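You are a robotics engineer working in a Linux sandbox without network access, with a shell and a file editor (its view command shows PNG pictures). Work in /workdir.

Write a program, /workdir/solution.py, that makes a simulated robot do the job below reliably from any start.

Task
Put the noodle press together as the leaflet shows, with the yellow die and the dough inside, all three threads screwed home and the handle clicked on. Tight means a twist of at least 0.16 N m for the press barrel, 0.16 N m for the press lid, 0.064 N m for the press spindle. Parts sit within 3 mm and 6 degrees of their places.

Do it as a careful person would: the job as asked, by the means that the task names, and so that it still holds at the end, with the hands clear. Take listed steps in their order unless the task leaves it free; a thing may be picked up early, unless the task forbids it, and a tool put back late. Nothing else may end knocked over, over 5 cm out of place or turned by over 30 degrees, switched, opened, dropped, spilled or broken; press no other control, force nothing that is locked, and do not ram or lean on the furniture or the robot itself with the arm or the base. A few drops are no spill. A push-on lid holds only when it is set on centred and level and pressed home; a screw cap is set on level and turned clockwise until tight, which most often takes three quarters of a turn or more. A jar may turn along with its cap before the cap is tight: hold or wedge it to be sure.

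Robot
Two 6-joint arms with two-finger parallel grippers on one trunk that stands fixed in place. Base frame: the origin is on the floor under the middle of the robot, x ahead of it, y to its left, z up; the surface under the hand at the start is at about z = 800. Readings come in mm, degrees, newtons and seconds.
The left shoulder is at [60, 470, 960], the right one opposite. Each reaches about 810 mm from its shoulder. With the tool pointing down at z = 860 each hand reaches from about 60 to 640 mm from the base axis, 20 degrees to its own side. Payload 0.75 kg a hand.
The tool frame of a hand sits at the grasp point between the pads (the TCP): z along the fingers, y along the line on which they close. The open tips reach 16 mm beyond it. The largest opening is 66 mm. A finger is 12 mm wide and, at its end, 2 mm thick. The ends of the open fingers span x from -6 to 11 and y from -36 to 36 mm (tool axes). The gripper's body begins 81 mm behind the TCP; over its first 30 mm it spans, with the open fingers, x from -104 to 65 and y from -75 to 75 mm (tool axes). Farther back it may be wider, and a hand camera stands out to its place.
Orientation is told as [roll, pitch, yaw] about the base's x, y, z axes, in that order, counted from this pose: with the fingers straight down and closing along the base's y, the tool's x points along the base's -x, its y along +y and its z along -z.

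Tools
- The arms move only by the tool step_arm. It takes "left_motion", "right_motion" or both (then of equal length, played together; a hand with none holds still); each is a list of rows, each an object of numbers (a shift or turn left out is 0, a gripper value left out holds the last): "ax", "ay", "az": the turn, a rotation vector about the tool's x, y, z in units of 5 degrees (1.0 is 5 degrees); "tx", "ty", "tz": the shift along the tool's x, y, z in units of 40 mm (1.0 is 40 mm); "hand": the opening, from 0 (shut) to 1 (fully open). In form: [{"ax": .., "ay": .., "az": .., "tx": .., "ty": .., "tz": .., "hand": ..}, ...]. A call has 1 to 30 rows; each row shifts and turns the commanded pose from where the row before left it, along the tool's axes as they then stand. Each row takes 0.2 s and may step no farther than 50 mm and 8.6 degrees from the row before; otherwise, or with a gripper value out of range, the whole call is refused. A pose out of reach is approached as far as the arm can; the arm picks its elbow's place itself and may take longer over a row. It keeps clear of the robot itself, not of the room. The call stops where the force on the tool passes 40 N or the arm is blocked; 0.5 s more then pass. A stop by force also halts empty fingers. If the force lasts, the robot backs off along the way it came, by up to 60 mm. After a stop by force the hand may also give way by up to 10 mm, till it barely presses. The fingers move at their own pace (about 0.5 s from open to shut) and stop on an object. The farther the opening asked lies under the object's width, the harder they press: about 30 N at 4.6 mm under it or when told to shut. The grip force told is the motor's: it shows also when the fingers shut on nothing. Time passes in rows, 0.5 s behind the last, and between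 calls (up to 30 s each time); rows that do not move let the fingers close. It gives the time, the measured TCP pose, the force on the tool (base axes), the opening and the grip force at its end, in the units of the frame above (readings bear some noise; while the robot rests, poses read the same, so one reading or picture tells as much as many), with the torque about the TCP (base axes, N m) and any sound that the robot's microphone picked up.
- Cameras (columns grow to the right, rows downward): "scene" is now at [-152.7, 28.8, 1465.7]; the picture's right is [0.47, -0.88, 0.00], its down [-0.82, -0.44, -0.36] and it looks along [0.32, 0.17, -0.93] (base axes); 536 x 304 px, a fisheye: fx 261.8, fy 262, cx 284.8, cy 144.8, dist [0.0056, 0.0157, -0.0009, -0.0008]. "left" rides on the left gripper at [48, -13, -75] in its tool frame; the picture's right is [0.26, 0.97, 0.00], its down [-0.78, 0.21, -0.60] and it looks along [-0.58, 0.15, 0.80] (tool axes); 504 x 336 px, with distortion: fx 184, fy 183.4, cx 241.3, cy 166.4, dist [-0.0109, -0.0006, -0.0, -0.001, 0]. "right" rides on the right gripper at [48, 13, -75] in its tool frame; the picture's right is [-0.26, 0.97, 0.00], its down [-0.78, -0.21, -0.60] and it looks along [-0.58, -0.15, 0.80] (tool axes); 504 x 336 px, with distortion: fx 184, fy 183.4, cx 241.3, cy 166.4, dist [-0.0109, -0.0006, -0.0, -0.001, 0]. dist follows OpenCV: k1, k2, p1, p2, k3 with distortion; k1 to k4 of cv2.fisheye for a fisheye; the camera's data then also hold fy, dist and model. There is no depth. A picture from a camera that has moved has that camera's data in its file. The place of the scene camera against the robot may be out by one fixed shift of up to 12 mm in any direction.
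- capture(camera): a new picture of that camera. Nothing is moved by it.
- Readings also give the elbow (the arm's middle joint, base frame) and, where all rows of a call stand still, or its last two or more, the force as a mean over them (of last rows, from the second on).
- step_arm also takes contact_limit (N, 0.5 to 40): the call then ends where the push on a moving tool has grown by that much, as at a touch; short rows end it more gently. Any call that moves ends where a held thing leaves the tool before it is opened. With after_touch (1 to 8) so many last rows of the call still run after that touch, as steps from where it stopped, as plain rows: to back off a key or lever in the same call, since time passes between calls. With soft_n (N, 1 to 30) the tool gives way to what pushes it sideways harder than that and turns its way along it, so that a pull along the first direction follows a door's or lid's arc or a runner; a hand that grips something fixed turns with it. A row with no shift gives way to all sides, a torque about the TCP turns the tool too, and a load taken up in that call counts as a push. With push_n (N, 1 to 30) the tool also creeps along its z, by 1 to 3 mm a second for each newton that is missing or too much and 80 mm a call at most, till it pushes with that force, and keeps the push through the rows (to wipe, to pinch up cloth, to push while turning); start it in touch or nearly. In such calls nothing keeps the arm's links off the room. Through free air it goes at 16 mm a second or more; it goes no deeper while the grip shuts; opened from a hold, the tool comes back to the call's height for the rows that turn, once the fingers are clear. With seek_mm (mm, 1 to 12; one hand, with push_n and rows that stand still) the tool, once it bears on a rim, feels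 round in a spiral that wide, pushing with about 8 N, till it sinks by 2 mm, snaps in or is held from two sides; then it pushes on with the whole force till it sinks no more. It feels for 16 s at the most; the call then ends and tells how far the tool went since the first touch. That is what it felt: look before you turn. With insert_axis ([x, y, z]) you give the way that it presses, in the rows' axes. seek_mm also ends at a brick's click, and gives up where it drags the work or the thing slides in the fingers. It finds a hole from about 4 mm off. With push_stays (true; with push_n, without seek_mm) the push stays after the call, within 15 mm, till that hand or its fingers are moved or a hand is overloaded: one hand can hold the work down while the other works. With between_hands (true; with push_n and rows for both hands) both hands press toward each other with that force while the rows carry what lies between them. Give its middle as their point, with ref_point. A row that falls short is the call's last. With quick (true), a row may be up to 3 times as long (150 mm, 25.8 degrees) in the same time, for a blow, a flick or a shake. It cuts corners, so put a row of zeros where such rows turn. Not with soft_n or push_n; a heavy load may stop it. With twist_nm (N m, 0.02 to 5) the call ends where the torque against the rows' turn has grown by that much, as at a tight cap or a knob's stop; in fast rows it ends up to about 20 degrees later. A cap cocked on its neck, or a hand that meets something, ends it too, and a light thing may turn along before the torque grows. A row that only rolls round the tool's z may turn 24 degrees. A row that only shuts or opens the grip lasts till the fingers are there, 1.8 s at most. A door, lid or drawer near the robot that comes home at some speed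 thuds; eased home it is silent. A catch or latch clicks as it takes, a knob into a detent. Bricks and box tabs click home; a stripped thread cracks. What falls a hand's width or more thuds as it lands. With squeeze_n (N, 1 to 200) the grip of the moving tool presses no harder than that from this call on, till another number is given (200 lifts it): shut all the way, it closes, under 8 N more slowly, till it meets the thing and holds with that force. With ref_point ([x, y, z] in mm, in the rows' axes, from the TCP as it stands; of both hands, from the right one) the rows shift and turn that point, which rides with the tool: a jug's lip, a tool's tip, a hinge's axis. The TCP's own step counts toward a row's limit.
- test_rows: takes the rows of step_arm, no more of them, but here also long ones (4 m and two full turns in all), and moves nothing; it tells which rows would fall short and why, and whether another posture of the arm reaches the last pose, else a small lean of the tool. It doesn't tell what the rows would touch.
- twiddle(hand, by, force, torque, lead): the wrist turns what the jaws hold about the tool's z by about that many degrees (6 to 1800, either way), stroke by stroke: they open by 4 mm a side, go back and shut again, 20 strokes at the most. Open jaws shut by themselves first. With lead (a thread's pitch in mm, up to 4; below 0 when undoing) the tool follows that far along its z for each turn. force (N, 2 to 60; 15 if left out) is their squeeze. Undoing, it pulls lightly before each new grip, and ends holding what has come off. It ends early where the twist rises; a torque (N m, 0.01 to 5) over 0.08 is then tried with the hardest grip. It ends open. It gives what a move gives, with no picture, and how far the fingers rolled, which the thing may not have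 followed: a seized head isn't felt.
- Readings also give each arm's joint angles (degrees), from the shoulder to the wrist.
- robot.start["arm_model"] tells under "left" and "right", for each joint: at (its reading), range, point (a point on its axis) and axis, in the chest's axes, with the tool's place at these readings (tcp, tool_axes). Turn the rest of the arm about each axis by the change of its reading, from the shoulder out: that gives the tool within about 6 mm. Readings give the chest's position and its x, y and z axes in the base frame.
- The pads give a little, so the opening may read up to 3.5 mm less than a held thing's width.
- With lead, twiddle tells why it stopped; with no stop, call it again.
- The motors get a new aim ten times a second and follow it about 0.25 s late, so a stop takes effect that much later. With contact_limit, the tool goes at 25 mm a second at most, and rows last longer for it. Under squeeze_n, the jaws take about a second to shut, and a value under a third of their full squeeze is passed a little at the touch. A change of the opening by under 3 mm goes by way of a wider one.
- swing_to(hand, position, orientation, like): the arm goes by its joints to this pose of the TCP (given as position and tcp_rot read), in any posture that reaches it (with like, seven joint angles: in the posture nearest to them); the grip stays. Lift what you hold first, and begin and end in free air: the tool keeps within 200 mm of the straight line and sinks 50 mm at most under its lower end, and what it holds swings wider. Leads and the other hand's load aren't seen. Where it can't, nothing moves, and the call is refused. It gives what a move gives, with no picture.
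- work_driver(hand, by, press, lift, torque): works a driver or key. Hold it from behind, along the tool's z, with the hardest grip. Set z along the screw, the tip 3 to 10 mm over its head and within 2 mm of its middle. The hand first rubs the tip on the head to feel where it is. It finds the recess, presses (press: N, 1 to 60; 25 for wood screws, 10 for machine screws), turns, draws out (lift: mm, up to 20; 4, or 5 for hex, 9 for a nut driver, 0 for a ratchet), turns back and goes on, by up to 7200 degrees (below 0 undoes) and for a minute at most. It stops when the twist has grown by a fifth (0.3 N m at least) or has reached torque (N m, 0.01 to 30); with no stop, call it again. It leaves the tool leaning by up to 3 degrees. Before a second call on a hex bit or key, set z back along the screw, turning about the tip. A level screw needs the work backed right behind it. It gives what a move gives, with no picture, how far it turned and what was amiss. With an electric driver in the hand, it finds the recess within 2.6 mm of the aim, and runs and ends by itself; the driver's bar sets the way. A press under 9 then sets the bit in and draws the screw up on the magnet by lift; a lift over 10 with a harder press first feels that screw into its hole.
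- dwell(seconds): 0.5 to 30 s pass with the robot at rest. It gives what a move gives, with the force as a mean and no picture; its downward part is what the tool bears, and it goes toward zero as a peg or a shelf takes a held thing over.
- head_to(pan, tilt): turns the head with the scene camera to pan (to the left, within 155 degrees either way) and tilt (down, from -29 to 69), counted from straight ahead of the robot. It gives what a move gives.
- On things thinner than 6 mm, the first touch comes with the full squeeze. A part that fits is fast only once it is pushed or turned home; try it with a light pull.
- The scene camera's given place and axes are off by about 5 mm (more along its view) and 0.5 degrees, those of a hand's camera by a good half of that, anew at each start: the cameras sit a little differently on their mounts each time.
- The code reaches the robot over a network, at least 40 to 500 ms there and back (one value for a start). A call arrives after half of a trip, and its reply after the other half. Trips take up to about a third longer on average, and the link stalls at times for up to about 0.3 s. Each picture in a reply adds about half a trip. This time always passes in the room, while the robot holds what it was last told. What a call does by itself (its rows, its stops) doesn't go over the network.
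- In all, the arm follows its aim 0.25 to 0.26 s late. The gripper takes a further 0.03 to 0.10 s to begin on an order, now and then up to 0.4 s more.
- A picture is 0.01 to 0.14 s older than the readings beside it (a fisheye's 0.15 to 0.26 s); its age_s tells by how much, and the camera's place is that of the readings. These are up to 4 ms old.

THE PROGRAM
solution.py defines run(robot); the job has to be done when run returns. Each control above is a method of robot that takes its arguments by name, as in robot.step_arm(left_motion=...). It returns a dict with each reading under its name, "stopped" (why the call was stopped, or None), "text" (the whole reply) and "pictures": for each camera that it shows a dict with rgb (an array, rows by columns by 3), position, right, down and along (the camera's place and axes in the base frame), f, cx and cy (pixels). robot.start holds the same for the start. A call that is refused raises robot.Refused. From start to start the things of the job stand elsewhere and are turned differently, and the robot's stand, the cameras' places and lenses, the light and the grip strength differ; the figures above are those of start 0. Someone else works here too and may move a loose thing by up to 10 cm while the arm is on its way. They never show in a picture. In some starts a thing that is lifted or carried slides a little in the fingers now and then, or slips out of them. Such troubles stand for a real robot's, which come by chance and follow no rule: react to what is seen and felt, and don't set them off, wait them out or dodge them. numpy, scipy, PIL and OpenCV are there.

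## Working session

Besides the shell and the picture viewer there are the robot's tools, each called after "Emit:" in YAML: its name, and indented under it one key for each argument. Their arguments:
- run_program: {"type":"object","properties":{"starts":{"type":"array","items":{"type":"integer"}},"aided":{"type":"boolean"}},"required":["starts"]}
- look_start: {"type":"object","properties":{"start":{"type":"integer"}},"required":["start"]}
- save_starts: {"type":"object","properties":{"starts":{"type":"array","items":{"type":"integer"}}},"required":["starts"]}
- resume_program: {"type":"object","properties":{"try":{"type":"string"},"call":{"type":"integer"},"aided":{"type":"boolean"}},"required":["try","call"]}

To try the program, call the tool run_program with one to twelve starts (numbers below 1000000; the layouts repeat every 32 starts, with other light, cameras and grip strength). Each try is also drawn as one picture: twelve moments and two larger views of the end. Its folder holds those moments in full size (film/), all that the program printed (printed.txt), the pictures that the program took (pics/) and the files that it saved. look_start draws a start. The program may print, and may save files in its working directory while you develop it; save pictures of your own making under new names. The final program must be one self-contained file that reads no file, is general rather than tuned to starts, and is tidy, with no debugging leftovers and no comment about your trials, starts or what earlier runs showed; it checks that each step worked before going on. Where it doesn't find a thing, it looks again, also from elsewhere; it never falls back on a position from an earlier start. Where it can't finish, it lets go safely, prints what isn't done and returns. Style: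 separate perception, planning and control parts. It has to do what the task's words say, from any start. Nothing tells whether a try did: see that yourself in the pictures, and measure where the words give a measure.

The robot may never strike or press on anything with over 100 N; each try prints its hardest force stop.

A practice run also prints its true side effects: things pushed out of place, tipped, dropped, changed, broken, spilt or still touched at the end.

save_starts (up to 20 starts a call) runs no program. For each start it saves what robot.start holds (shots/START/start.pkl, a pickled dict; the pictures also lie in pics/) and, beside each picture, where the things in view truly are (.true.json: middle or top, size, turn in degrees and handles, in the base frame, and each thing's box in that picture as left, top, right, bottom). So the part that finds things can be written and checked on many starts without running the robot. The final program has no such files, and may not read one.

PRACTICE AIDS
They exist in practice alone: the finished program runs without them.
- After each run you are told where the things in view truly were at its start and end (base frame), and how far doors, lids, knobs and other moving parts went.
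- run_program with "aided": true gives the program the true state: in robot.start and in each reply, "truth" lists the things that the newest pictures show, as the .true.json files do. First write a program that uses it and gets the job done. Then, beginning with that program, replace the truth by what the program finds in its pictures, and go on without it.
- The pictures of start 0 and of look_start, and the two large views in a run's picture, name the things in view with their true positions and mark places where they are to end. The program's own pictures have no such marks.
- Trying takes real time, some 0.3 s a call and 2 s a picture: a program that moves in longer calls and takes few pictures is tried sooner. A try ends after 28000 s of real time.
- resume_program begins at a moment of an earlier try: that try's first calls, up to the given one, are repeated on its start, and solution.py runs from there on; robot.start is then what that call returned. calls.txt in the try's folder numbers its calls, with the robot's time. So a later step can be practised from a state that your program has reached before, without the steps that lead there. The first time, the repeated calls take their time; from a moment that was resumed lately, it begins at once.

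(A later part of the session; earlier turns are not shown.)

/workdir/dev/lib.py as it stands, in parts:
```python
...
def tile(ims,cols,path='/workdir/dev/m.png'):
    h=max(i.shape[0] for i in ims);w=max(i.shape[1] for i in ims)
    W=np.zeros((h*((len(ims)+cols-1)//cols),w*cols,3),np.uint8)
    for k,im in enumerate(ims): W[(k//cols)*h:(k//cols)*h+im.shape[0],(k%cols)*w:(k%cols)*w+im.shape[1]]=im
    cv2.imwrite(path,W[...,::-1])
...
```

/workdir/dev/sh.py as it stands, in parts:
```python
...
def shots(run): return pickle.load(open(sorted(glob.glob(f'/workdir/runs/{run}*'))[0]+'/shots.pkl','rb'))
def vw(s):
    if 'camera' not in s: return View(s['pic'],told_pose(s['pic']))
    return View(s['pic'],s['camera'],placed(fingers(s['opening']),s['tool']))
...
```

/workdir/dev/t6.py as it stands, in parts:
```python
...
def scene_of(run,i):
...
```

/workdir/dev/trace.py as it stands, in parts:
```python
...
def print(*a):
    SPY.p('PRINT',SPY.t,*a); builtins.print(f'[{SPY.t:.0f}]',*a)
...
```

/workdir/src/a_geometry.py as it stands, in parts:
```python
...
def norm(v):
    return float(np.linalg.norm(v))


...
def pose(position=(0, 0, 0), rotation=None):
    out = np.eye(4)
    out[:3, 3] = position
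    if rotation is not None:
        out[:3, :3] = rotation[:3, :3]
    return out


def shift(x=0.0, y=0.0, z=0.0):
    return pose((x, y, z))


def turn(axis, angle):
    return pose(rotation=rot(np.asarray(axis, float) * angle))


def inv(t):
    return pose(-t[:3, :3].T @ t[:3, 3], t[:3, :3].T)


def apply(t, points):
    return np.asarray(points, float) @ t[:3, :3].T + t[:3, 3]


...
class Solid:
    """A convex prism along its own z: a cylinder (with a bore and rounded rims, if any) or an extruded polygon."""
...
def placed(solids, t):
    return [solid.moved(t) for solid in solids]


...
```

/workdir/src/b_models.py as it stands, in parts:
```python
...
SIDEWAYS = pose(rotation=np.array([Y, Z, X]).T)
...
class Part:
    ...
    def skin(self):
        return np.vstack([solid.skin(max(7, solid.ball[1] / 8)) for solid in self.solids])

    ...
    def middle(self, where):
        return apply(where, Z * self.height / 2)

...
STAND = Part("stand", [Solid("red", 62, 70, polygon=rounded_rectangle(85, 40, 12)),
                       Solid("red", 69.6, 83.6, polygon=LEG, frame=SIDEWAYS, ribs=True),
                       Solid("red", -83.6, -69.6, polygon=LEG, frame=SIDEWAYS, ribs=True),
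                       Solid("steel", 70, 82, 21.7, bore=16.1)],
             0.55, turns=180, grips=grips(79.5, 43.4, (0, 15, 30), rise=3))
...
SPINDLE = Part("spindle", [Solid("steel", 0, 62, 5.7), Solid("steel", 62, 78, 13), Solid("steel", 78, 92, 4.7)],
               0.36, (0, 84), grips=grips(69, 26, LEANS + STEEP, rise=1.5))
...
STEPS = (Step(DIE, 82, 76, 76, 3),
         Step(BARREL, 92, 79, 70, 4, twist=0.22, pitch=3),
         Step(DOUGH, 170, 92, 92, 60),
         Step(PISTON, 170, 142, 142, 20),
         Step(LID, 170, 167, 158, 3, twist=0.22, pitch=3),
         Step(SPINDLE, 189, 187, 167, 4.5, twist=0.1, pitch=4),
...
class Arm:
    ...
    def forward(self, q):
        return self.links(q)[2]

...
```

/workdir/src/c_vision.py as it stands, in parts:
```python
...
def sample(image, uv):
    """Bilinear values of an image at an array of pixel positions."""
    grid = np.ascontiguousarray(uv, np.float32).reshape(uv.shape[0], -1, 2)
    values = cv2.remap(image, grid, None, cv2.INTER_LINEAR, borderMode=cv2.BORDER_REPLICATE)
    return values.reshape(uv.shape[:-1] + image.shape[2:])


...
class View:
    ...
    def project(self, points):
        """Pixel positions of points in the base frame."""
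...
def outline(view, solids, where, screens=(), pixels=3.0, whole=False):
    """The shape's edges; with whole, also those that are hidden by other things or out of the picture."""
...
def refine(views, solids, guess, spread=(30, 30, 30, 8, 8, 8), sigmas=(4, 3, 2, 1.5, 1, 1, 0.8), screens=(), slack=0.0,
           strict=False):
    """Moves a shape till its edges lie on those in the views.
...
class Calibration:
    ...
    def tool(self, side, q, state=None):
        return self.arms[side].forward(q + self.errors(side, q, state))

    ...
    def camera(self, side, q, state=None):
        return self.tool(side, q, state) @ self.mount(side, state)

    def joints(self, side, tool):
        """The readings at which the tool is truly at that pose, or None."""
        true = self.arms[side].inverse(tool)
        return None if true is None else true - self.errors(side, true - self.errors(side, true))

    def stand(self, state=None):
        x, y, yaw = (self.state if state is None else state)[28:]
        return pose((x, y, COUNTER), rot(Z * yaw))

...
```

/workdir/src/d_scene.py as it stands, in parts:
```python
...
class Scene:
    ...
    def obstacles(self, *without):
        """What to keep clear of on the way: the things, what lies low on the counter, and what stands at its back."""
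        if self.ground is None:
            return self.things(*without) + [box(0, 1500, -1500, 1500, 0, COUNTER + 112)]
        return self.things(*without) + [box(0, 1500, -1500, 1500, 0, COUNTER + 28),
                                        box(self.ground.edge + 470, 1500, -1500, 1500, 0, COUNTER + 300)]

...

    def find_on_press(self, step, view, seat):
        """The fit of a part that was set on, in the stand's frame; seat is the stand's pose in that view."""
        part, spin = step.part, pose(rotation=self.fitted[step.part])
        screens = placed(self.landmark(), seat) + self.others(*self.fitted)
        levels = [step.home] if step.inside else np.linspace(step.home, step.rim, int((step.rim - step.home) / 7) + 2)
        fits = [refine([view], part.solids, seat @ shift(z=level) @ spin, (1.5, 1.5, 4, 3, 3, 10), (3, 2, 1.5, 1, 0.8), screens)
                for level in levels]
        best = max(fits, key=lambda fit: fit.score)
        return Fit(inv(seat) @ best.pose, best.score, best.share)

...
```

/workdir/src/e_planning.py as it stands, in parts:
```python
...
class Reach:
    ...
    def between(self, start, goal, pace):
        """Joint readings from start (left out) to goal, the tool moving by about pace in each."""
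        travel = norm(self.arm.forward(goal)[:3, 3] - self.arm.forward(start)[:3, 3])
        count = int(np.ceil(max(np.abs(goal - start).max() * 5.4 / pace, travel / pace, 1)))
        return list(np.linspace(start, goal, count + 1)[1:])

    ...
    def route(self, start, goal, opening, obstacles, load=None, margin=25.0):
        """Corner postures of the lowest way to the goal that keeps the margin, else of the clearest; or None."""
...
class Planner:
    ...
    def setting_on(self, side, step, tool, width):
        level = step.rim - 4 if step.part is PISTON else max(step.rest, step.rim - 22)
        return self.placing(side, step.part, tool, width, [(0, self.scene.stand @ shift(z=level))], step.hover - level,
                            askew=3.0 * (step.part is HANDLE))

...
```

```bash
cd /workdir && for r in 13 3 17 14 6; do echo "== $r"; dev/l 024_start$r 400 | grep "twid\|> screw\|find_on_press \(barrel\|lid\|spindle\)" | sed 's/{hand.*lead: [0-9]}//; s/ F \[.*\] o / o /; s/find_on_press/on/; s/fingers rolled/r/; s/strokes/s/' | cut -c1-130; done
```

```text
== 13
on barrel s0.77 sh1.00 [0.4 0.3 79.9] t0.1 T[343 189 929] t0 y90 z79 
> screw barrel t=183.9 cpu=70
 #109 220.9 twid  [338.8 185.6 963.8] [1.4 -3.7 -135.7] o 64.4 0 {r: 450 s: 4}
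on barrel s0.67 sh1.00 [0.6 -0.1 74.5] t0.7 T[343 189 925] t0 y3 z75 
 #112 262.3 twid  [337.4 187.5 949.1] [-3.2 -3 -41.8] o 65.5 0.1 {r: 450 s: 4}
on barrel s0.75 sh0.94 [-0.6 0.3 71] t1.1 T[341 191 922] t0 y-84 z72 
 #115 287.5 twid  [337.6 187.5 959.9] [-3.2 -2.4 -62.9] o 65.2 0.1 TWIST {r: 173 s: 4}
on barrel s0.82 sh0.91 [0.5 -0.2 70.8] t0.4 T[341 192 920] t0 y81 z70 
on lid s0.80 sh0.97 [1.2 -1.3 164.5] t2.3 T[341 192 983] t0 y17 z167 
> screw lid t=436.2 cpu=92
 #223 474.3 twid  [334.8 188.1 1000.1] [0.7 -3.8 -135.2] o 37.1 0 {r: 450 s: 4}
on lid s0.64 sh0.89 [-1.4 -1.5 161.2] t1.5 T[341 192 979] t0 y-69 z164 
 #226 516.9 twid  [337.4 187.3 997.1] [-4.3 -2.8 -42.3] o 57.4 0.1 {r: 450 s: 4}
on lid s0.70 sh0.94 [0.4 -0.2 158.4] t0.5 T[341 192 976] t0 y-118 z160 
 #229 549.5 twid  [338.6 189 994.6] [4.1 -0.3 -177.7] o 37.4 0 TWIST {r: 229 s: 5}
on lid s0.49 sh0.91 [2.5 -0.7 151.4] t5.2 T[341 193 974] t0 y17 z158 
on lid s0.82 sh0.98 [-0.9 -0.2 156.7] t2.8 T[341 193 974] t0 y17 z158 
on spindle s0.70 sh0.95 [0.4 0.3 183.6] t0.7 T[341 193 1033] t0 y-128 z187 
> screw spindle t=606.2 cpu=101
 #284 647.8 twid  [335.5 188.5 1053] [-0.1 -3.8 -138.6] o 58.6 0 {r: 450 s: 4}
on spindle s0.67 sh0.93 [-0.3 -0.6 178.6] t0.7 T[341 193 1027] t0 y143 z181 
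 #287 707.2 twid  [336.7 188.9 1037] [-3.4 -2.9 -47.2] o 66.1 0 {r: 450 s: 5}
on spindle s0.73 sh0.88 [-0.3 0.3 173.4] t1.2 T[341 193 1020] t0 y54 z174 
 #290 742.7 twid  [335.1 189.2 1037.2] [0.4 -3.6 -139.1] o 58.6 0.1 {r: 450 s: 4}
on spindle s0.64 sh0.84 [-0.2 -0.8 166.8] t0.1 T[341 193 1014] t0 y-36 z168 
 #293 786.8 twid  [338.4 187.2 1039.5] [-3.2 -2.8 -45.5] o 65.8 0 TWIST {r: 88 s: 3}
on spindle s0.61 sh0.84 [0.6 -0.2 164.2] t0.8 T[341 193 1013] t0 y-127 z167 
== 3
on barrel s0.75 sh1.00 [0 0.5 78.9] t0.8 T[353 128 929] t0 y-23 z79 
> screw barrel t=261.3 cpu=51
 #126 305.4 twid  [356.9 135.8 961] [-2.2 0.5 -130.3] o 64.6 0.1 {r: 450 s: 4}
on barrel s0.75 sh1.00 [0.3 0.2 74.8] t0.6 T[353 128 925] t0 y-114 z75 
 #129 346.2 twid  [353.7 134.9 952.7] [0.3 1.4 -38.4] o 64.6 0.1 {r: 450 s: 4}
on barrel s0.76 sh1.00 [-0.1 0.1 71.6] t0.4 T[351 128 922] t0 y155 z72 
 #132 378.6 twid  [352.2 135.5 949] [0 0.7 -51.7] o 65.7 0.1 TWIST {r: 181 s: 4}
on barrel s0.85 sh0.90 [0.3 -0.2 69.4] t0.3 T[350 128 920] t0 y-40 z70 
on lid s0.84 sh1.00 [0.1 0.3 166.8] t0.3 T[350 128 983] t0 y71 z167 
> screw lid t=556.1 cpu=71
 #229 599.5 twid  [352.6 135.4 1002] [-2.4 0.3 -132] o 37.2 0.1 {r: 450 s: 4}
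on lid s0.73 sh0.89 [-1 0.4 161.5] t1.3 T[350 128 979] t0 y-18 z163 
 #231 643.5 twid  [352.7 134.8 994.5] [0.2 2.3 -48.2] o 56.6 0.1 {r: 450 s: 4}
on lid s0.78 sh0.93 [-0.3 -1.3 158] t1.3 T[350 128 976] t0 y-72 z160 
 #234 679.9 twid  [352.1 134.5 993.6] [-0.3 0.5 -82.7] o 57.4 0.1 TWIST {r: 235 s: 4}
on lid s0.80 sh0.99 [-0.2 -0.5 155.6] t1.4 T[350 128 974] t0 y74 z158 
on spindle s0.65 sh0.96 [0.5 -0.2 184.4] t1 T[351 131 1033] t0 y-45 z187 
> screw spindle t=769.2 cpu=79
 #289 823.8 twid  [353.4 137.3 1038] [-1.9 0.4 -137.6] o 65.7 0 {r: 450 s: 4}
on spindle s0.66 sh0.93 [-0.3 0.5 179.6] t1.1 T[351 131 1026] t0 y-134 z180 
 #292 872.3 twid  [353.6 137.6 1049.3] [-1.2 2.5 -54.9] o 59.7 0.1 {r: 450 s: 4}
on spindle s0.71 sh0.89 [-0.5 -0.9 172.6] t0.8 T[351 131 1020] t0 y140 z174 
 #295 932.2 twid  [354.3 139.1 1024.4] [-2.1 -0.4 -141] o 58.9 0 {r: 450 s: 7}
on spindle s0.63 sh0.85 [-1 0.8 167.4] t0.6 T[351 131 1014] t0 y54 z168 
 #298 959.1 twid  [353.6 137.9 1048.4] [-0.8 2.1 -61.6] o 38.8 0.1 TWIST {r: 82 s: 3}
on spindle s0.62 sh0.84 [-1.1 0.1 166.1] t1.1 T[351 131 1013] t0 y-44 z167 
== 17
on barrel s0.74 sh1.00 [0.9 0.5 77.7] t1.2 T[283 54 929] t0 y-11 z79 
> screw barrel t=205.6 cpu=52
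 #122 281.3 twid  [283 47.8 982.2] [-1.5 2.3 145.8] o 65.9 0.1 {r: 436 s: 5}
on barrel s0.77 sh1.00 [0.4 0.1 73.8] t1 T[283 54 926] t0 y-87 z76 
 #125 348.2 twid  [281.1 50.5 983.8] [-1 1.1 147.3] o 65.5 0.1 {r: 360 s: 4}
on barrel s0.76 sh1.00 [0.3 0 71.2] t0.9 T[283 53 923] t0 y-89 z73 
 #128 398.9 twid  [282.9 45.5 976.8] [2.1 0 -86.8] o 65.9 0.1 TWIST {r: 279 s: 4}
on barrel s0.75 sh0.91 [0.6 -0.9 69.2] t0.9 T[283 54 920] t0 y-23 z70 
on lid s0.84 sh1.00 [0.6 -0.5 165.3] t2.1 T[283 54 983] t0 y-55 z167 
> screw lid t=531.8 cpu=73
 #218 593.4 twid  [282.6 48.2 1003] [-1.4 1.9 153.7] o 59.7 0 {r: 450 s: 6}
on lid s0.74 sh1.00 [-0.9 0.1 160.7] t1.8 T[283 54 979] t0 y-142 z163 
 #221 666.6 twid  [283.4 47.8 991.3] [-0.3 1.9 145.6] o 65.9 0.1 {r: 370 s: 6}
on lid s0.72 sh1.00 [-1.6 0.9 158.2] t1.6 T[283 54 976] t0 y-88 z161 
 #224 702.7 twid  [283.2 44.5 995] [1.7 0.4 -83.5] o 25 24.4 the grip shut on nothing {r: 0 s: 0}
on lid s0.80 sh0.99 [0.7 -2.2 156.1] t1.8 T[283 54 977] t0 y-80 z161 
> screw lid t=709 cpu=74
 #239 751.2 twid  [284 47.6 993.7] [-1.5 2.5 143.4] o 36.7 0.1 TWIST {r: 302 s: 5}
on lid s0.79 sh0.99 [-2 0.6 155.4] t1 T[283 54 974] t0 y-59 z158 
on spindle s0.71 sh0.95 [0.6 0.2 185.6] t1.7 T[283 54 1033] t0 y-50 z187 
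> screw spindle t=806.5 cpu=82
 #280 878.7 twid  [281.7 51.1 1046.7] [-2.1 1.5 148.7] o 65.9 0 {r: 450 s: 4}
on spindle s0.71 sh0.91 [0.1 0.6 178.4] t0.9 T[283 54 1027] t0 y-132 z181 
 #283 937.2 twid  [281.8 46.2 1037.5] [1.6 1.9 -119.4] o 65.9 0.1 {r: 450 s: 4}
on spindle s0.64 sh0.85 [-1.1 -1.5 171.1] t0.7 T[283 54 1020] t0 y136 z174 
 #286 1001.8 twid  [277.5 51.4 1025.4] [-2.2 0.7 152.9] o 65.9 0.1 {r: 450 s: 4}
on spindle s0.69 sh0.85 [-1.3 0.5 166.6] t0.2 T[283 54 1014] t0 y47 z168 
 #289 1034.5 twid  [282.8 48.3 1048.6] [1.3 1.4 -132] o 58.1 0 TWIST {r: 87 s: 3}
on spindle s0.55 sh0.84 [-1 -0.2 165.3] t1 T[283 54 1013] t0 y-47 z167 
== 14
on barrel s0.71 sh0.94 [1.7 0.8 79.3] t1.6 T[414 113 929] t0 y-80 z79 
> screw barrel t=234.5 cpu=45
 #139 291.5 twid  [413.2 106.1 969.3] [0 3.8 -150.7] o 66 0 {r: 450 s: 4}
on barrel s0.71 sh1.00 [-2.5 0.2 74.3] t2.1 T[414 113 925] t0 y-168 z75 
 #142 365.4 twid  [416.3 105.5 919.6] [-4.2 2.1 136.1] o 65.5 0 {r: 291 s: 6}
on barrel s0.75 sh1.00 [0.8 -0.5 73.2] t0.8 T[414 113 923] t0 y-94 z73 
 #145 427.3 twid  [415.6 109.7 956.7] [1.3 3.9 -141.3] o 65.8 0.1 TWIST {r: 285 s: 4}
on barrel s0.70 sh0.91 [0.5 -0.2 69.3] t0.4 T[414 113 920] t0 y-76 z70 
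on lid s0.83 sh1.00 [-0.1 0.4 164.8] t0.8 T[414 113 983] t0 y106 z167 
> screw lid t=567.8 cpu=64
 #243 632.9 twid  [414.9 108.7 994.8] [4.1 -0.3 -52.1] o 66 0.1 {r: 450 s: 4}
on lid s0.81 sh1.00 [-0.4 -0.7 162.2] t0.5 T[414 113 979] t0 y57 z164 
 #246 698 twid  [408 106.4 1002.9] [-1.9 4.5 159.9] o 65.8 0 {r: 331 s: 5}
on lid s0.76 sh1.00 [0.5 -0.2 160.3] t0.8 T[408 110 977] t0 y141 z162 
 #249 755.5 twid  [407.9 103.2 996.6] [2.8 2.4 -108.5] o 66 0 {r: 450 s: 4}
on lid s0.80 sh1.00 [-0.2 -0.8 156.9] t0.6 T[408 110 974] t0 y120 z158 
 #252 768.8 twid  [408.6 106 990.4] [3.1 3.6 -127.2] o 66 0.1 TWIST {r: 7 s: 2}
on lid s0.62 sh0.88 [2.3 -1 151.9] t5.9 T[408 111 974] t0 y99 z158 
on lid s0.84 sh1.00 [-0.9 0.1 156.7] t2.7 T[408 111 974] t0 y99 z158 
== 6
on barrel s0.80 sh1.00 [1.2 -0.1 78.9] t2 T[406 186 929] t0 y-171 z79 
> screw barrel t=216 cpu=47
 #110 261.7 twid  [403.7 183.7 958.6] [1.4 -1 -123.9] o 65.9 0.1 {r: 450 s: 4}
on barrel s0.67 sh1.00 [2.8 0.5 74.2] t1.9 T[406 186 926] t0 y100 z76 
 #113 320.6 twid  [406.4 180.7 956.5] [-0.6 -1.6 -40.3] o 65.6 0.1 {r: 450 s: 4}
on barrel s0.78 sh1.00 [-0.6 0 71.3] t0.2 T[406 185 922] t0 y17 z72 
 #116 360.7 twid  [407.1 180.3 948.7] [-1 -1.6 -34.3] o 65.8 0.1 TWIST {r: 227 s: 4}
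on barrel s0.83 sh0.92 [-0.3 0.3 70] t0.6 T[406 185 920] t0 y155 z70 
on lid s0.69 sh1.00 [-0.7 0.3 166.5] t0.6 T[406 185 983] t0 y-100 z167 
> screw lid t=498.8 cpu=66
 #205 546.9 twid  [404.7 180.9 1003.2] [-0.1 -0.6 -120.6] o 37.4 0.1 {r: 450 s: 4}
on lid s0.73 sh0.90 [0.1 -0.5 161.6] t0.8 T[406 185 979] t0 y173 z164 
 #208 612.6 twid  [404.4 182.9 1002.8] [-0.2 -1.1 -28.9] o 65.9 0 {r: 450 s: 3}
on lid s0.80 sh1.00 [-0.1 0.9 158.1] t1.1 T[407 185 976] t0 y135 z160 
 #211 642.2 twid  [404.6 181.7 994.7] [-0.6 -0.7 -36.1] o 37.4 0.1 TWIST {r: 221 s: 4}
on lid s0.77 sh0.98 [0 0.9 156.4] t0.8 T[407 185 974] t0 y-104 z158 
on spindle s0.69 sh0.95 [0.4 0 186.4] t1.5 T[406 185 1033] t0 y-109 z187 
> screw spindle t=702.5 cpu=73
 #256 745.2 twid  [404.3 181.6 1058.7] [-0.3 -0.8 -121.3] o 38.6 0.1 {r: 450 s: 4}
on spindle s0.65 sh0.95 [1.2 -1.1 179] t0.2 T[406 185 1027] t0 y165 z181 
 #258 802.2 twid  [404.7 182.6 1038.8] [-0.7 0 -33.5] o 65.9 0.1 {r: 450 s: 4}
on spindle s0.72 sh0.90 [0.1 0.9 173.1] t0.1 T[406 185 1020] t0 y74 z174 
 #261 867.7 twid  [403.5 182.1 1019.9] [1.2 0.9 -164.4] o 65.9 0 {r: 340 s: 5}
on spindle s0.70 sh0.86 [0.5 -0.5 169.2] t0.3 T[406 185 1016] t0 y94 z170 
 #264 905 twid  [405.7 182.1 1051.7] [1.8 0.4 177.5] o 38.6 0.1 TWIST {r: 162 s: 4}
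on spindle s0.65 sh0.84 [0.6 0.1 165.6] t1.2 T[406 185 1013] t0 y-107 z167 
```

```bash
cd /workdir && grep -A22 "#142 " runs/024_start14/texts.txt | grep -v "^right\|^chest" | cut -c1-400 | head -16; grep "  #13[6-9] \|  #14[0-6] " runs/024_start14/log.txt | cut -c1-150; cd dev; OMP_NUM_THREADS=1 python3 - <<'E'
from t6 import *
sc,pl,S=scene_of('024_start6',72)
s=S[72]; R=pl.reaches['left']; print('tool',s['tool'][:3,3],'q',s['q'].round(1))
ld=s['load'][1]; c,w=pl.setting_on('left',STEPS[5],inv(ld),26)
goal=R.joints(sc.stand@shift(z=STEPS[5].hover)@pose(rotation=inv(sc.stand)@w)@inv(ld))
cs=R.route(s['q'],goal,25,sc.obstacles(),apply(ld,SPINDLE.skin[::3]))
for a,b in zip([s['q']]+cs,cs):
    for q in R.between(a,b,40): print(q.round(1),R.arm.forward(q)[:3,3].round(),sc.calibration.tool('left',q)[:3,3].round())
E
```

```text
#142 t: 365.4
left_position: [416.3, 105.5, 919.6]
left_tcp_rot: [-4.2, 2.1, 136.1]
left_ft_force: [-3.5, 1.6, -0.3]
left_mean force: [-1.73, 2.1, 0.36]
left_ft_torque: [-0.06, 0.0, 0.02]
left_opening: 65.5
left_finger_force: 0.0
left_joint angles: [47.3, 32.1, 0.0, 70.2, -4.5, 75.8, -175.5]
left_elbow: [201.9, 316.2, 1182.8]
head pan, tilt: [8.1, 46.0]
fingers rolled: 291.0
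  #136 250.0 step {'left_mo': 2, 'contact': 6} [413.2, 107.8, 973.0] [4.1, -1.1, -50.8] F [-0.9, 1.6, 1.1] T [0.08, 0.05, 0.02] o 66.0 0.0  
  #137 251.1 step {'left_mo': 2, 'contact': 6} [413.8, 105.7, 970.1] [4.1, -1.3, -50.8] F [0.1, -0.2, 0.6] T [0.08, 0.06, -0.03] o 66.0 0.0  
  #138 252.7 step {'left_mo': 1} [414.9, 106.4, 968.2] [4.1, -1.2, -50.6] F [-2.6, 3.0, -0.6] T [-0.02, -0.37, 0.01] o 50.4 33.1  
  #139 291.5 twid {'hand': 'left', 'by': 450, 'force': 25, 'torque': 0.22, 'lead': 3} [413.2, 106.1, 969.3] [0.0, 3.8, -150.7] F [0.8, 0.0, -0.3] T [-
  #140 capture left 41
  #141 293.4 step {'left_mo': 2} [413.8, 105.8, 962.9] [0.8, 4.1, -150.7] F [4.8, -4.6, 0.3] T [0.07, 0.11, -0.04] o 66.0 0.1  
  #142 365.4 twid {'hand': 'left', 'by': 450, 'force': 25, 'torque': 0.22, 'lead': 3} [416.3, 105.5, 919.6] [-4.2, 2.1, 136.1] F [-3.5, 1.6, -0.3] T [
  #143 capture left 42
  #144 369.1 step {'left_mo': 11} [413.4, 106.5, 956.0] [-4.0, 0.6, 136.7] F [0.6, -0.3, -2.0] T [-0.06, -0.08, 0.03] o 65.5 0.2  
  #145 427.3 twid {'hand': 'left', 'by': 450, 'force': 25, 'torque': 0.22, 'lead': 3} [415.6, 109.7, 956.7] [1.3, 3.9, -141.3] F [-2.6, 2.5, -0.8] T [
  #146 428.2 step {'left_mo': 1} [415.6, 109.6, 956.8] [1.3, 3.9, -141.3] F [-1.8, 2.3, -0.7] T [-0.04, -0.05, -0.02] o 65.8 0.0  
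tool [604.63 -34.05 926.52] q [ 45.9  62.4  25.9 -14.8  42.5  19.6]
[ 45.7  56.1  33.2 -15.   41.5  19.8] [597. -31. 955.] [599. -25. 953.]
[ 45.5  49.8  40.4 -15.2  40.6  20.1] [588. -19. 981.] [590. -13. 978.]
[ 45.4  43.5  47.7 -15.4  39.6  20.3] [ 576.   -5. 1005.] [ 579.    1. 1002.]
[ 45.2  37.2  54.9 -15.6  38.6  20.6] [ 563.   11. 1026.] [ 565.   17. 1023.]
[ 45.1  30.9  62.2 -15.8  37.6  20.8] [ 547.   29. 1045.] [ 549.   34. 1042.]
[ 44.9  24.6  69.4 -16.   36.6  21.1] [ 529.   48. 1062.] [ 531.   54. 1059.]
[ 44.8  18.3  76.7 -16.2  35.7  21.3] [ 510.   69. 1075.] [ 512.   75. 1072.]
[ 44.6  12.   83.9 -16.4  34.7  21.6] [ 489.   92. 1085.] [ 491.   97. 1082.]
[ 44.5   5.7  91.2 -16.6  33.7  21.8] [ 467.  115. 1092.] [ 469.  120. 1089.]
[ 44.3  -0.7  98.4 -16.8  32.7  22.1] [ 444.  139. 1095.] [ 446.  144. 1092.]
[ 44.1  -7.  105.7 -17.   31.8  22.3] [ 420.  163. 1094.] [ 422.  168. 1091.]
[ 44.  -13.3 112.9 -17.2  30.8  22.6] [ 396.  188. 1090.] [ 398.  192. 1087.]
```

```bash
cd /workdir/dev && export OMP_NUM_THREADS=1 && cat > shape2.py <<'E'
from t6 import *
P0=dict(br=25.6,bb=22.7,bt=88.5,bh=100,lr=29.6,lh=17.5,kr=13,kh=31.5,kb=6.3,lf=0.01,sr=5.7,s1=62,s2=78,sk=13,s3=92,sp=4.7,hr=12,hh=32,hb=8,hz=23.5,hl=56.5)
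def model(p,name):
    if name=='barrel': return [Solid("steel",0,p['bt'],p['br'],bore=p['bb']),Solid("steel",p['bt'],p['bh'],p['br'],bore=p['bb'])]
    if name=='lid': return [Solid("red",0,p['lh'],p['lr'],fillet=max(p['lf'],.01)),Solid("red",p['lh'],p['kh'],p['kr'],bore=p['kb'])]
    if name=='spindle': return [Solid("steel",0,p['s1'],p['sr']),Solid("steel",p['s1'],p['s2'],p['sk']),Solid("steel",p['s2'],p['s3'],p['sp'])]
    if name=='handle': return [Solid("black",0,p['hh'],p['hr'],fillet=.5),Solid("brown",-p['hl'],p['hl'],p['hb'],frame=shift(z=p['hz'])@SIDEWAYS,fillet=3.5)]
NM={'press barrel':'barrel','press lid':'lid','press spindle':'spindle','press handle':'handle','noodle press stand':'stand'}
data=[]
for run in sys.argv[1:]:
    for i,s in enumerate(shots(run)):
        if s.get('load') or 'barrel' not in s.get('fitted',{}): continue
        pf=[w for n,_,w in s['fits'] if n=='press']
        T={NM[t['name']]:t for t in s['truth'] or [] if t['name'] in NM}
        if not pf or 'stand' not in T or any(n not in T for n in s['fitted'] if n in NM.values()): continue
        v=vw(s); lv={n:(T[n]['foot_top_z'][0]-800,T[n]['yaw']-T['stand']['yaw']) for n in s['fitted'] if n in T}
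        data.append([run,i,v,v.camera@pf[0],lv])
print(len(data))
def solids(p,lv): return STAND.solids+[x for n,(z,y) in lv.items() for x in placed(model(p,n),shift(z=z)@turn(Z,y))]
def strength(v,sol,w):
    l=outline(v,sol,w,pixels=2.0); g=sample(v.lab,l.uv+.5*l.normals)-sample(v.lab,l.uv-.5*l.normals); g=np.linalg.norm(g,axis=1)
    return (g/(g+6)).sum()-0.25*len(l)
p=dict(P0)
keys={'barrel':['br','bb','bt','bh'],'lid':['lr','lh','kr','kh','kb','lf'],'spindle':['sr','s1','s2','sk','s3','sp'],'handle':['hr','hh','hb','hz','hl']}
for it,st in enumerate((.8,.6,.4,.3,.2)):
    for d in data: d[3]=refine([d[2]],solids(p,d[4]) if it else STAND.solids,d[3],sigmas=(1.5,1,.8,.8),screens=() if it else placed(solids(p,d[4])[4:],d[3])).pose
    for n,ks in keys.items():
        ds=[d for d in data if n in d[4] and (n!='barrel' or len(d[4])==1)][::2 if n in('lid','barrel') else 1]
        for k in ks:
            xs=[-st,0,st]; ys=[sum(strength(d[2],solids({**p,k:p[k]+x},d[4]),d[3]) for d in ds) for x in xs]
            c=ys[0]-2*ys[1]+ys[2]; p[k]+=np.clip(-.5*(ys[2]-ys[0])/c*st,-st,st) if c<0 else xs[int(np.argmax(ys))]
    print({k:round(float(x),1) for k,x in p.items()},flush=True)
pickle.dump(p,open('shape.pkl','wb'))
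ims=[]
for d in [d for d in data if len(d[4])>=2][::max(1,len(data)//9)][:6]:
    v=d[2]; c=apply(d[3],Z*max(z for z,_ in d[4].values())+Z*25); uv=v.project(c); k=200/(55*v.focal[0]/norm(c-v.eye)); M=np.array([[k,0,200-k*uv[0]],[0,k,200-k*uv[1]]])
    im=cv2.warpAffine((255*(v.rgb/255.)**.7).astype(np.uint8),M,(400,400),flags=cv2.INTER_CUBIC)
    for u,t in outline(v,solids(p,d[4]),d[3]).uv@M[:,:2].T+M[:,2]: cv2.circle(im,(int(u*16),int(t*16)),10,(0,255,0),-1,cv2.LINE_AA,4)
    ims.append(im)
tile(ims,3)
E
time python3 shape2.py 024_start13 024_start3 024_start17 024_start6
```

```text
88
{'br': 25.2, 'bb': 23.3, 'bt': 88.6, 'bh': 100.8, 'lr': 28.8, 'lh': 17.6, 'kr': 12.7, 'kh': 31.1, 'kb': 6.6, 'lf': -0.4, 'sr': 5.9, 's1': 62.8, 's2': 78.1, 'sk': 12.2, 's3': 92.8, 'sp': 4.3, 'hr': 11.7, 'hh': 32.1, 'hb': 7.6, 'hz': 24.3, 'hl': 57.3}
{'br': 25.3, 'bb': 22.7, 'bt': 89.2, 'bh': 100.9, 'lr': 28.8, 'lh': 17.6, 'kr': 12.6, 'kh': 31.7, 'kb': 6.8, 'lf': -0.7, 'sr': 5.9, 's1': 63.4, 's2': 78.3, 'sk': 12.3, 's3': 92.6, 'sp': 4.7, 'hr': 12.1, 'hh': 31.5, 'hb': 7.6, 'hz': 24.6, 'hl': 56.7}
{'br': 25.3, 'bb': 22.5, 'bt': 89.4, 'bh': 100.9, 'lr': 28.9, 'lh': 17.5, 'kr': 12.6, 'kh': 32.1, 'kb': 6.9, 'lf': -1.1, 'sr': 5.9, 's1': 63.8, 's2': 78.7, 'sk': 12.4, 's3': 92.2, 'sp': 4.8, 'hr': 11.7, 'hh': 31.6, 'hb': 7.6, 'hz': 24.3, 'hl': 56.5}
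{'br': 25.3, 'bb': 22.5, 'bt': 89.7, 'bh': 100.9, 'lr': 29.0, 'lh': 17.6, 'kr': 12.6, 'kh': 32.2, 'kb': 6.9, 'lf': -1.4, 'sr': 5.9, 's1': 64.1, 's2': 79.0, 'sk': 12.4, 's3': 91.9, 'sp': 4.9, 'hr': 11.8, 'hh': 31.3, 'hb': 7.7, 'hz': 24.2, 'hl': 56.4}
{'br': 25.3, 'bb': 22.5, 'bt': 89.8, 'bh': 100.9, 'lr': 29.0, 'lh': 17.6, 'kr': 12.6, 'kh': 32.2, 'kb': 6.9, 'lf': -1.6, 'sr': 5.8, 's1': 64.3, 's2': 79.2, 'sk': 12.4, 's3': 91.7, 'sp': 4.9, 'hr': 11.8, 'hh': 31.1, 'hb': 7.7, 'hz': 24.1, 'hl': 56.2}
real	2m14.510s
user	2m10.201s
sys	0m4.408s
```

View /workdir/dev/m.png

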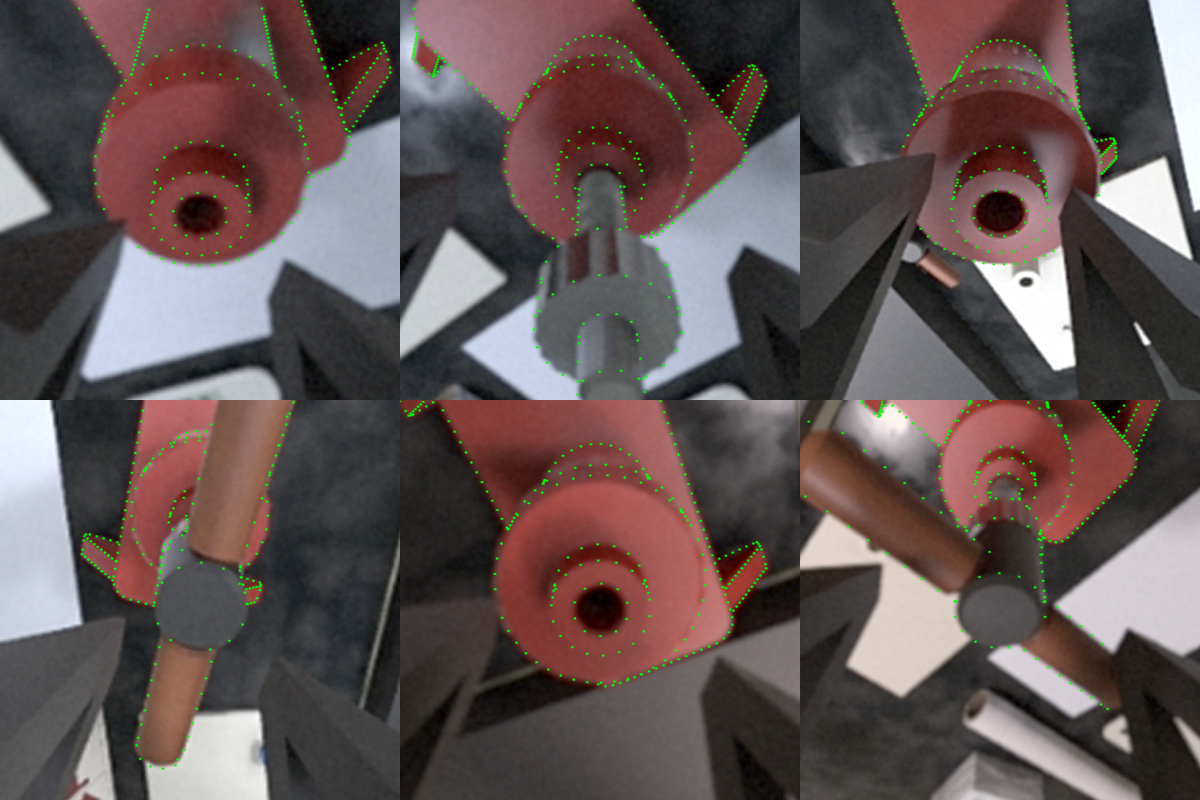

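```bash
cd /workdir/dev && export OMP_NUM_THREADS=1 && cat > shape3.py <<'E'
from t6 import *
P0=dict(piston=dict(r=22,h=11,kr=11,kh=23,f=.5,g=.5),die=dict(sr=15,sh=6.5,r=22,h=16,f=.4),dough=dict(r=20.5,h=49.5,f=3))
def model(p,n):
    if n=='piston': return [Solid("black",0,p['h'],p['r'],fillet=max(p['f'],.01)),Solid("black",p['h'],p['kh'],p['kr'],fillet=max(p['g'],.01))]
    if n=='die': return [Solid("yellow",0,p['sh'],p['sr']),Solid("yellow",p['sh'],p['h'],p['r'],fillet=max(p['f'],.01))]
    return [Solid("beige",0,p['h'],p['r'],fillet=p['f'])]
NM={'press piston':'piston','yellow noodle die':'die','dough log':'dough'}
data={n:[] for n in P0}
for run in sys.argv[1:]:
    for i,s in enumerate(shots(run)):
        T={NM[t['name']]:t for t in s['truth'] or [] if t['name'] in NM}
        for n,_,w in s['fits']:
            part=s['load'][0] if n=='held' else None
            if n=='pick': part=next((k for k in T if norm(np.array(T[k]['centre'])-PART[k].middle(s['camera']@w))<12),None)
            if part in T and T[part]['tilt']<3:
                v=vw(s); w=v.camera@w; w[2,3]+=T[part]['centre'][2]-PART[part].middle(w)[2]; data[part].append([v,w]); break
ims=[]
def strength(v,sol,w):
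    l=outline(v,sol,w,pixels=2.0); g=sample(v.lab,l.uv+.5*l.normals)-sample(v.lab,l.uv-.5*l.normals); g=np.linalg.norm(g,axis=1)
    return (g/(g+6)).mean()
for n,p in P0.items():
    ds=data[n]
    for it,st in enumerate((.8,.6,.4,.3,.2)):
        for d in ds: d[1]=refine([d[0]],model(p,n),d[1],(3,3,.01,1,1,1),sigmas=(2,1.5,1,.8)).pose
        for k in p:
            xs=[-st,0,st]; ys=[sum(strength(d[0],model({**p,k:p[k]+x},n),d[1]) for d in ds) for x in xs]
            c=ys[0]-2*ys[1]+ys[2]; p[k]+=np.clip(-.5*(ys[2]-ys[0])/c*st,-st,st) if c<0 else xs[int(np.argmax(ys))]
    print(n,len(ds),{k:round(float(x),1) for k,x in p.items()},flush=True)
    for v,w in ds[:8:3][:3 if n!='dough' else 0]:
        c=apply(w,Z*10); uv=v.project(c); k=200/(36*v.focal[0]/norm(c-v.eye)); M=np.array([[k,0,200-k*uv[0]],[0,k,200-k*uv[1]]])
        im=cv2.warpAffine((255*(v.rgb/255.)**.6).astype(np.uint8),M,(400,400),flags=cv2.INTER_CUBIC)
        for u,t in outline(v,model(p,n),w).uv@M[:,:2].T+M[:,2]: cv2.circle(im,(int(u*16),int(t*16)),10,(0,255,0),-1,cv2.LINE_AA,4)
        ims.append(im)
tile(ims,3)
E
time python3 shape3.py 024_start13 024_start3 024_start17 024_start6 024_start14 023_start13 023_start17 022_start3 022_start6
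```

```text
piston 12 {'r': 22.5, 'h': 10.5, 'kr': 11.4, 'kh': 22.6, 'f': 0.1, 'g': 0.5}
die 27 {'sr': 15.3, 'sh': 7.0, 'r': 22.0, 'h': 15.2, 'f': -0.2}
dough 31 {'r': 20.3, 'h': 48.9, 'f': 2.5}
real	0m24.752s
user	0m19.892s
sys	0m4.898s
```

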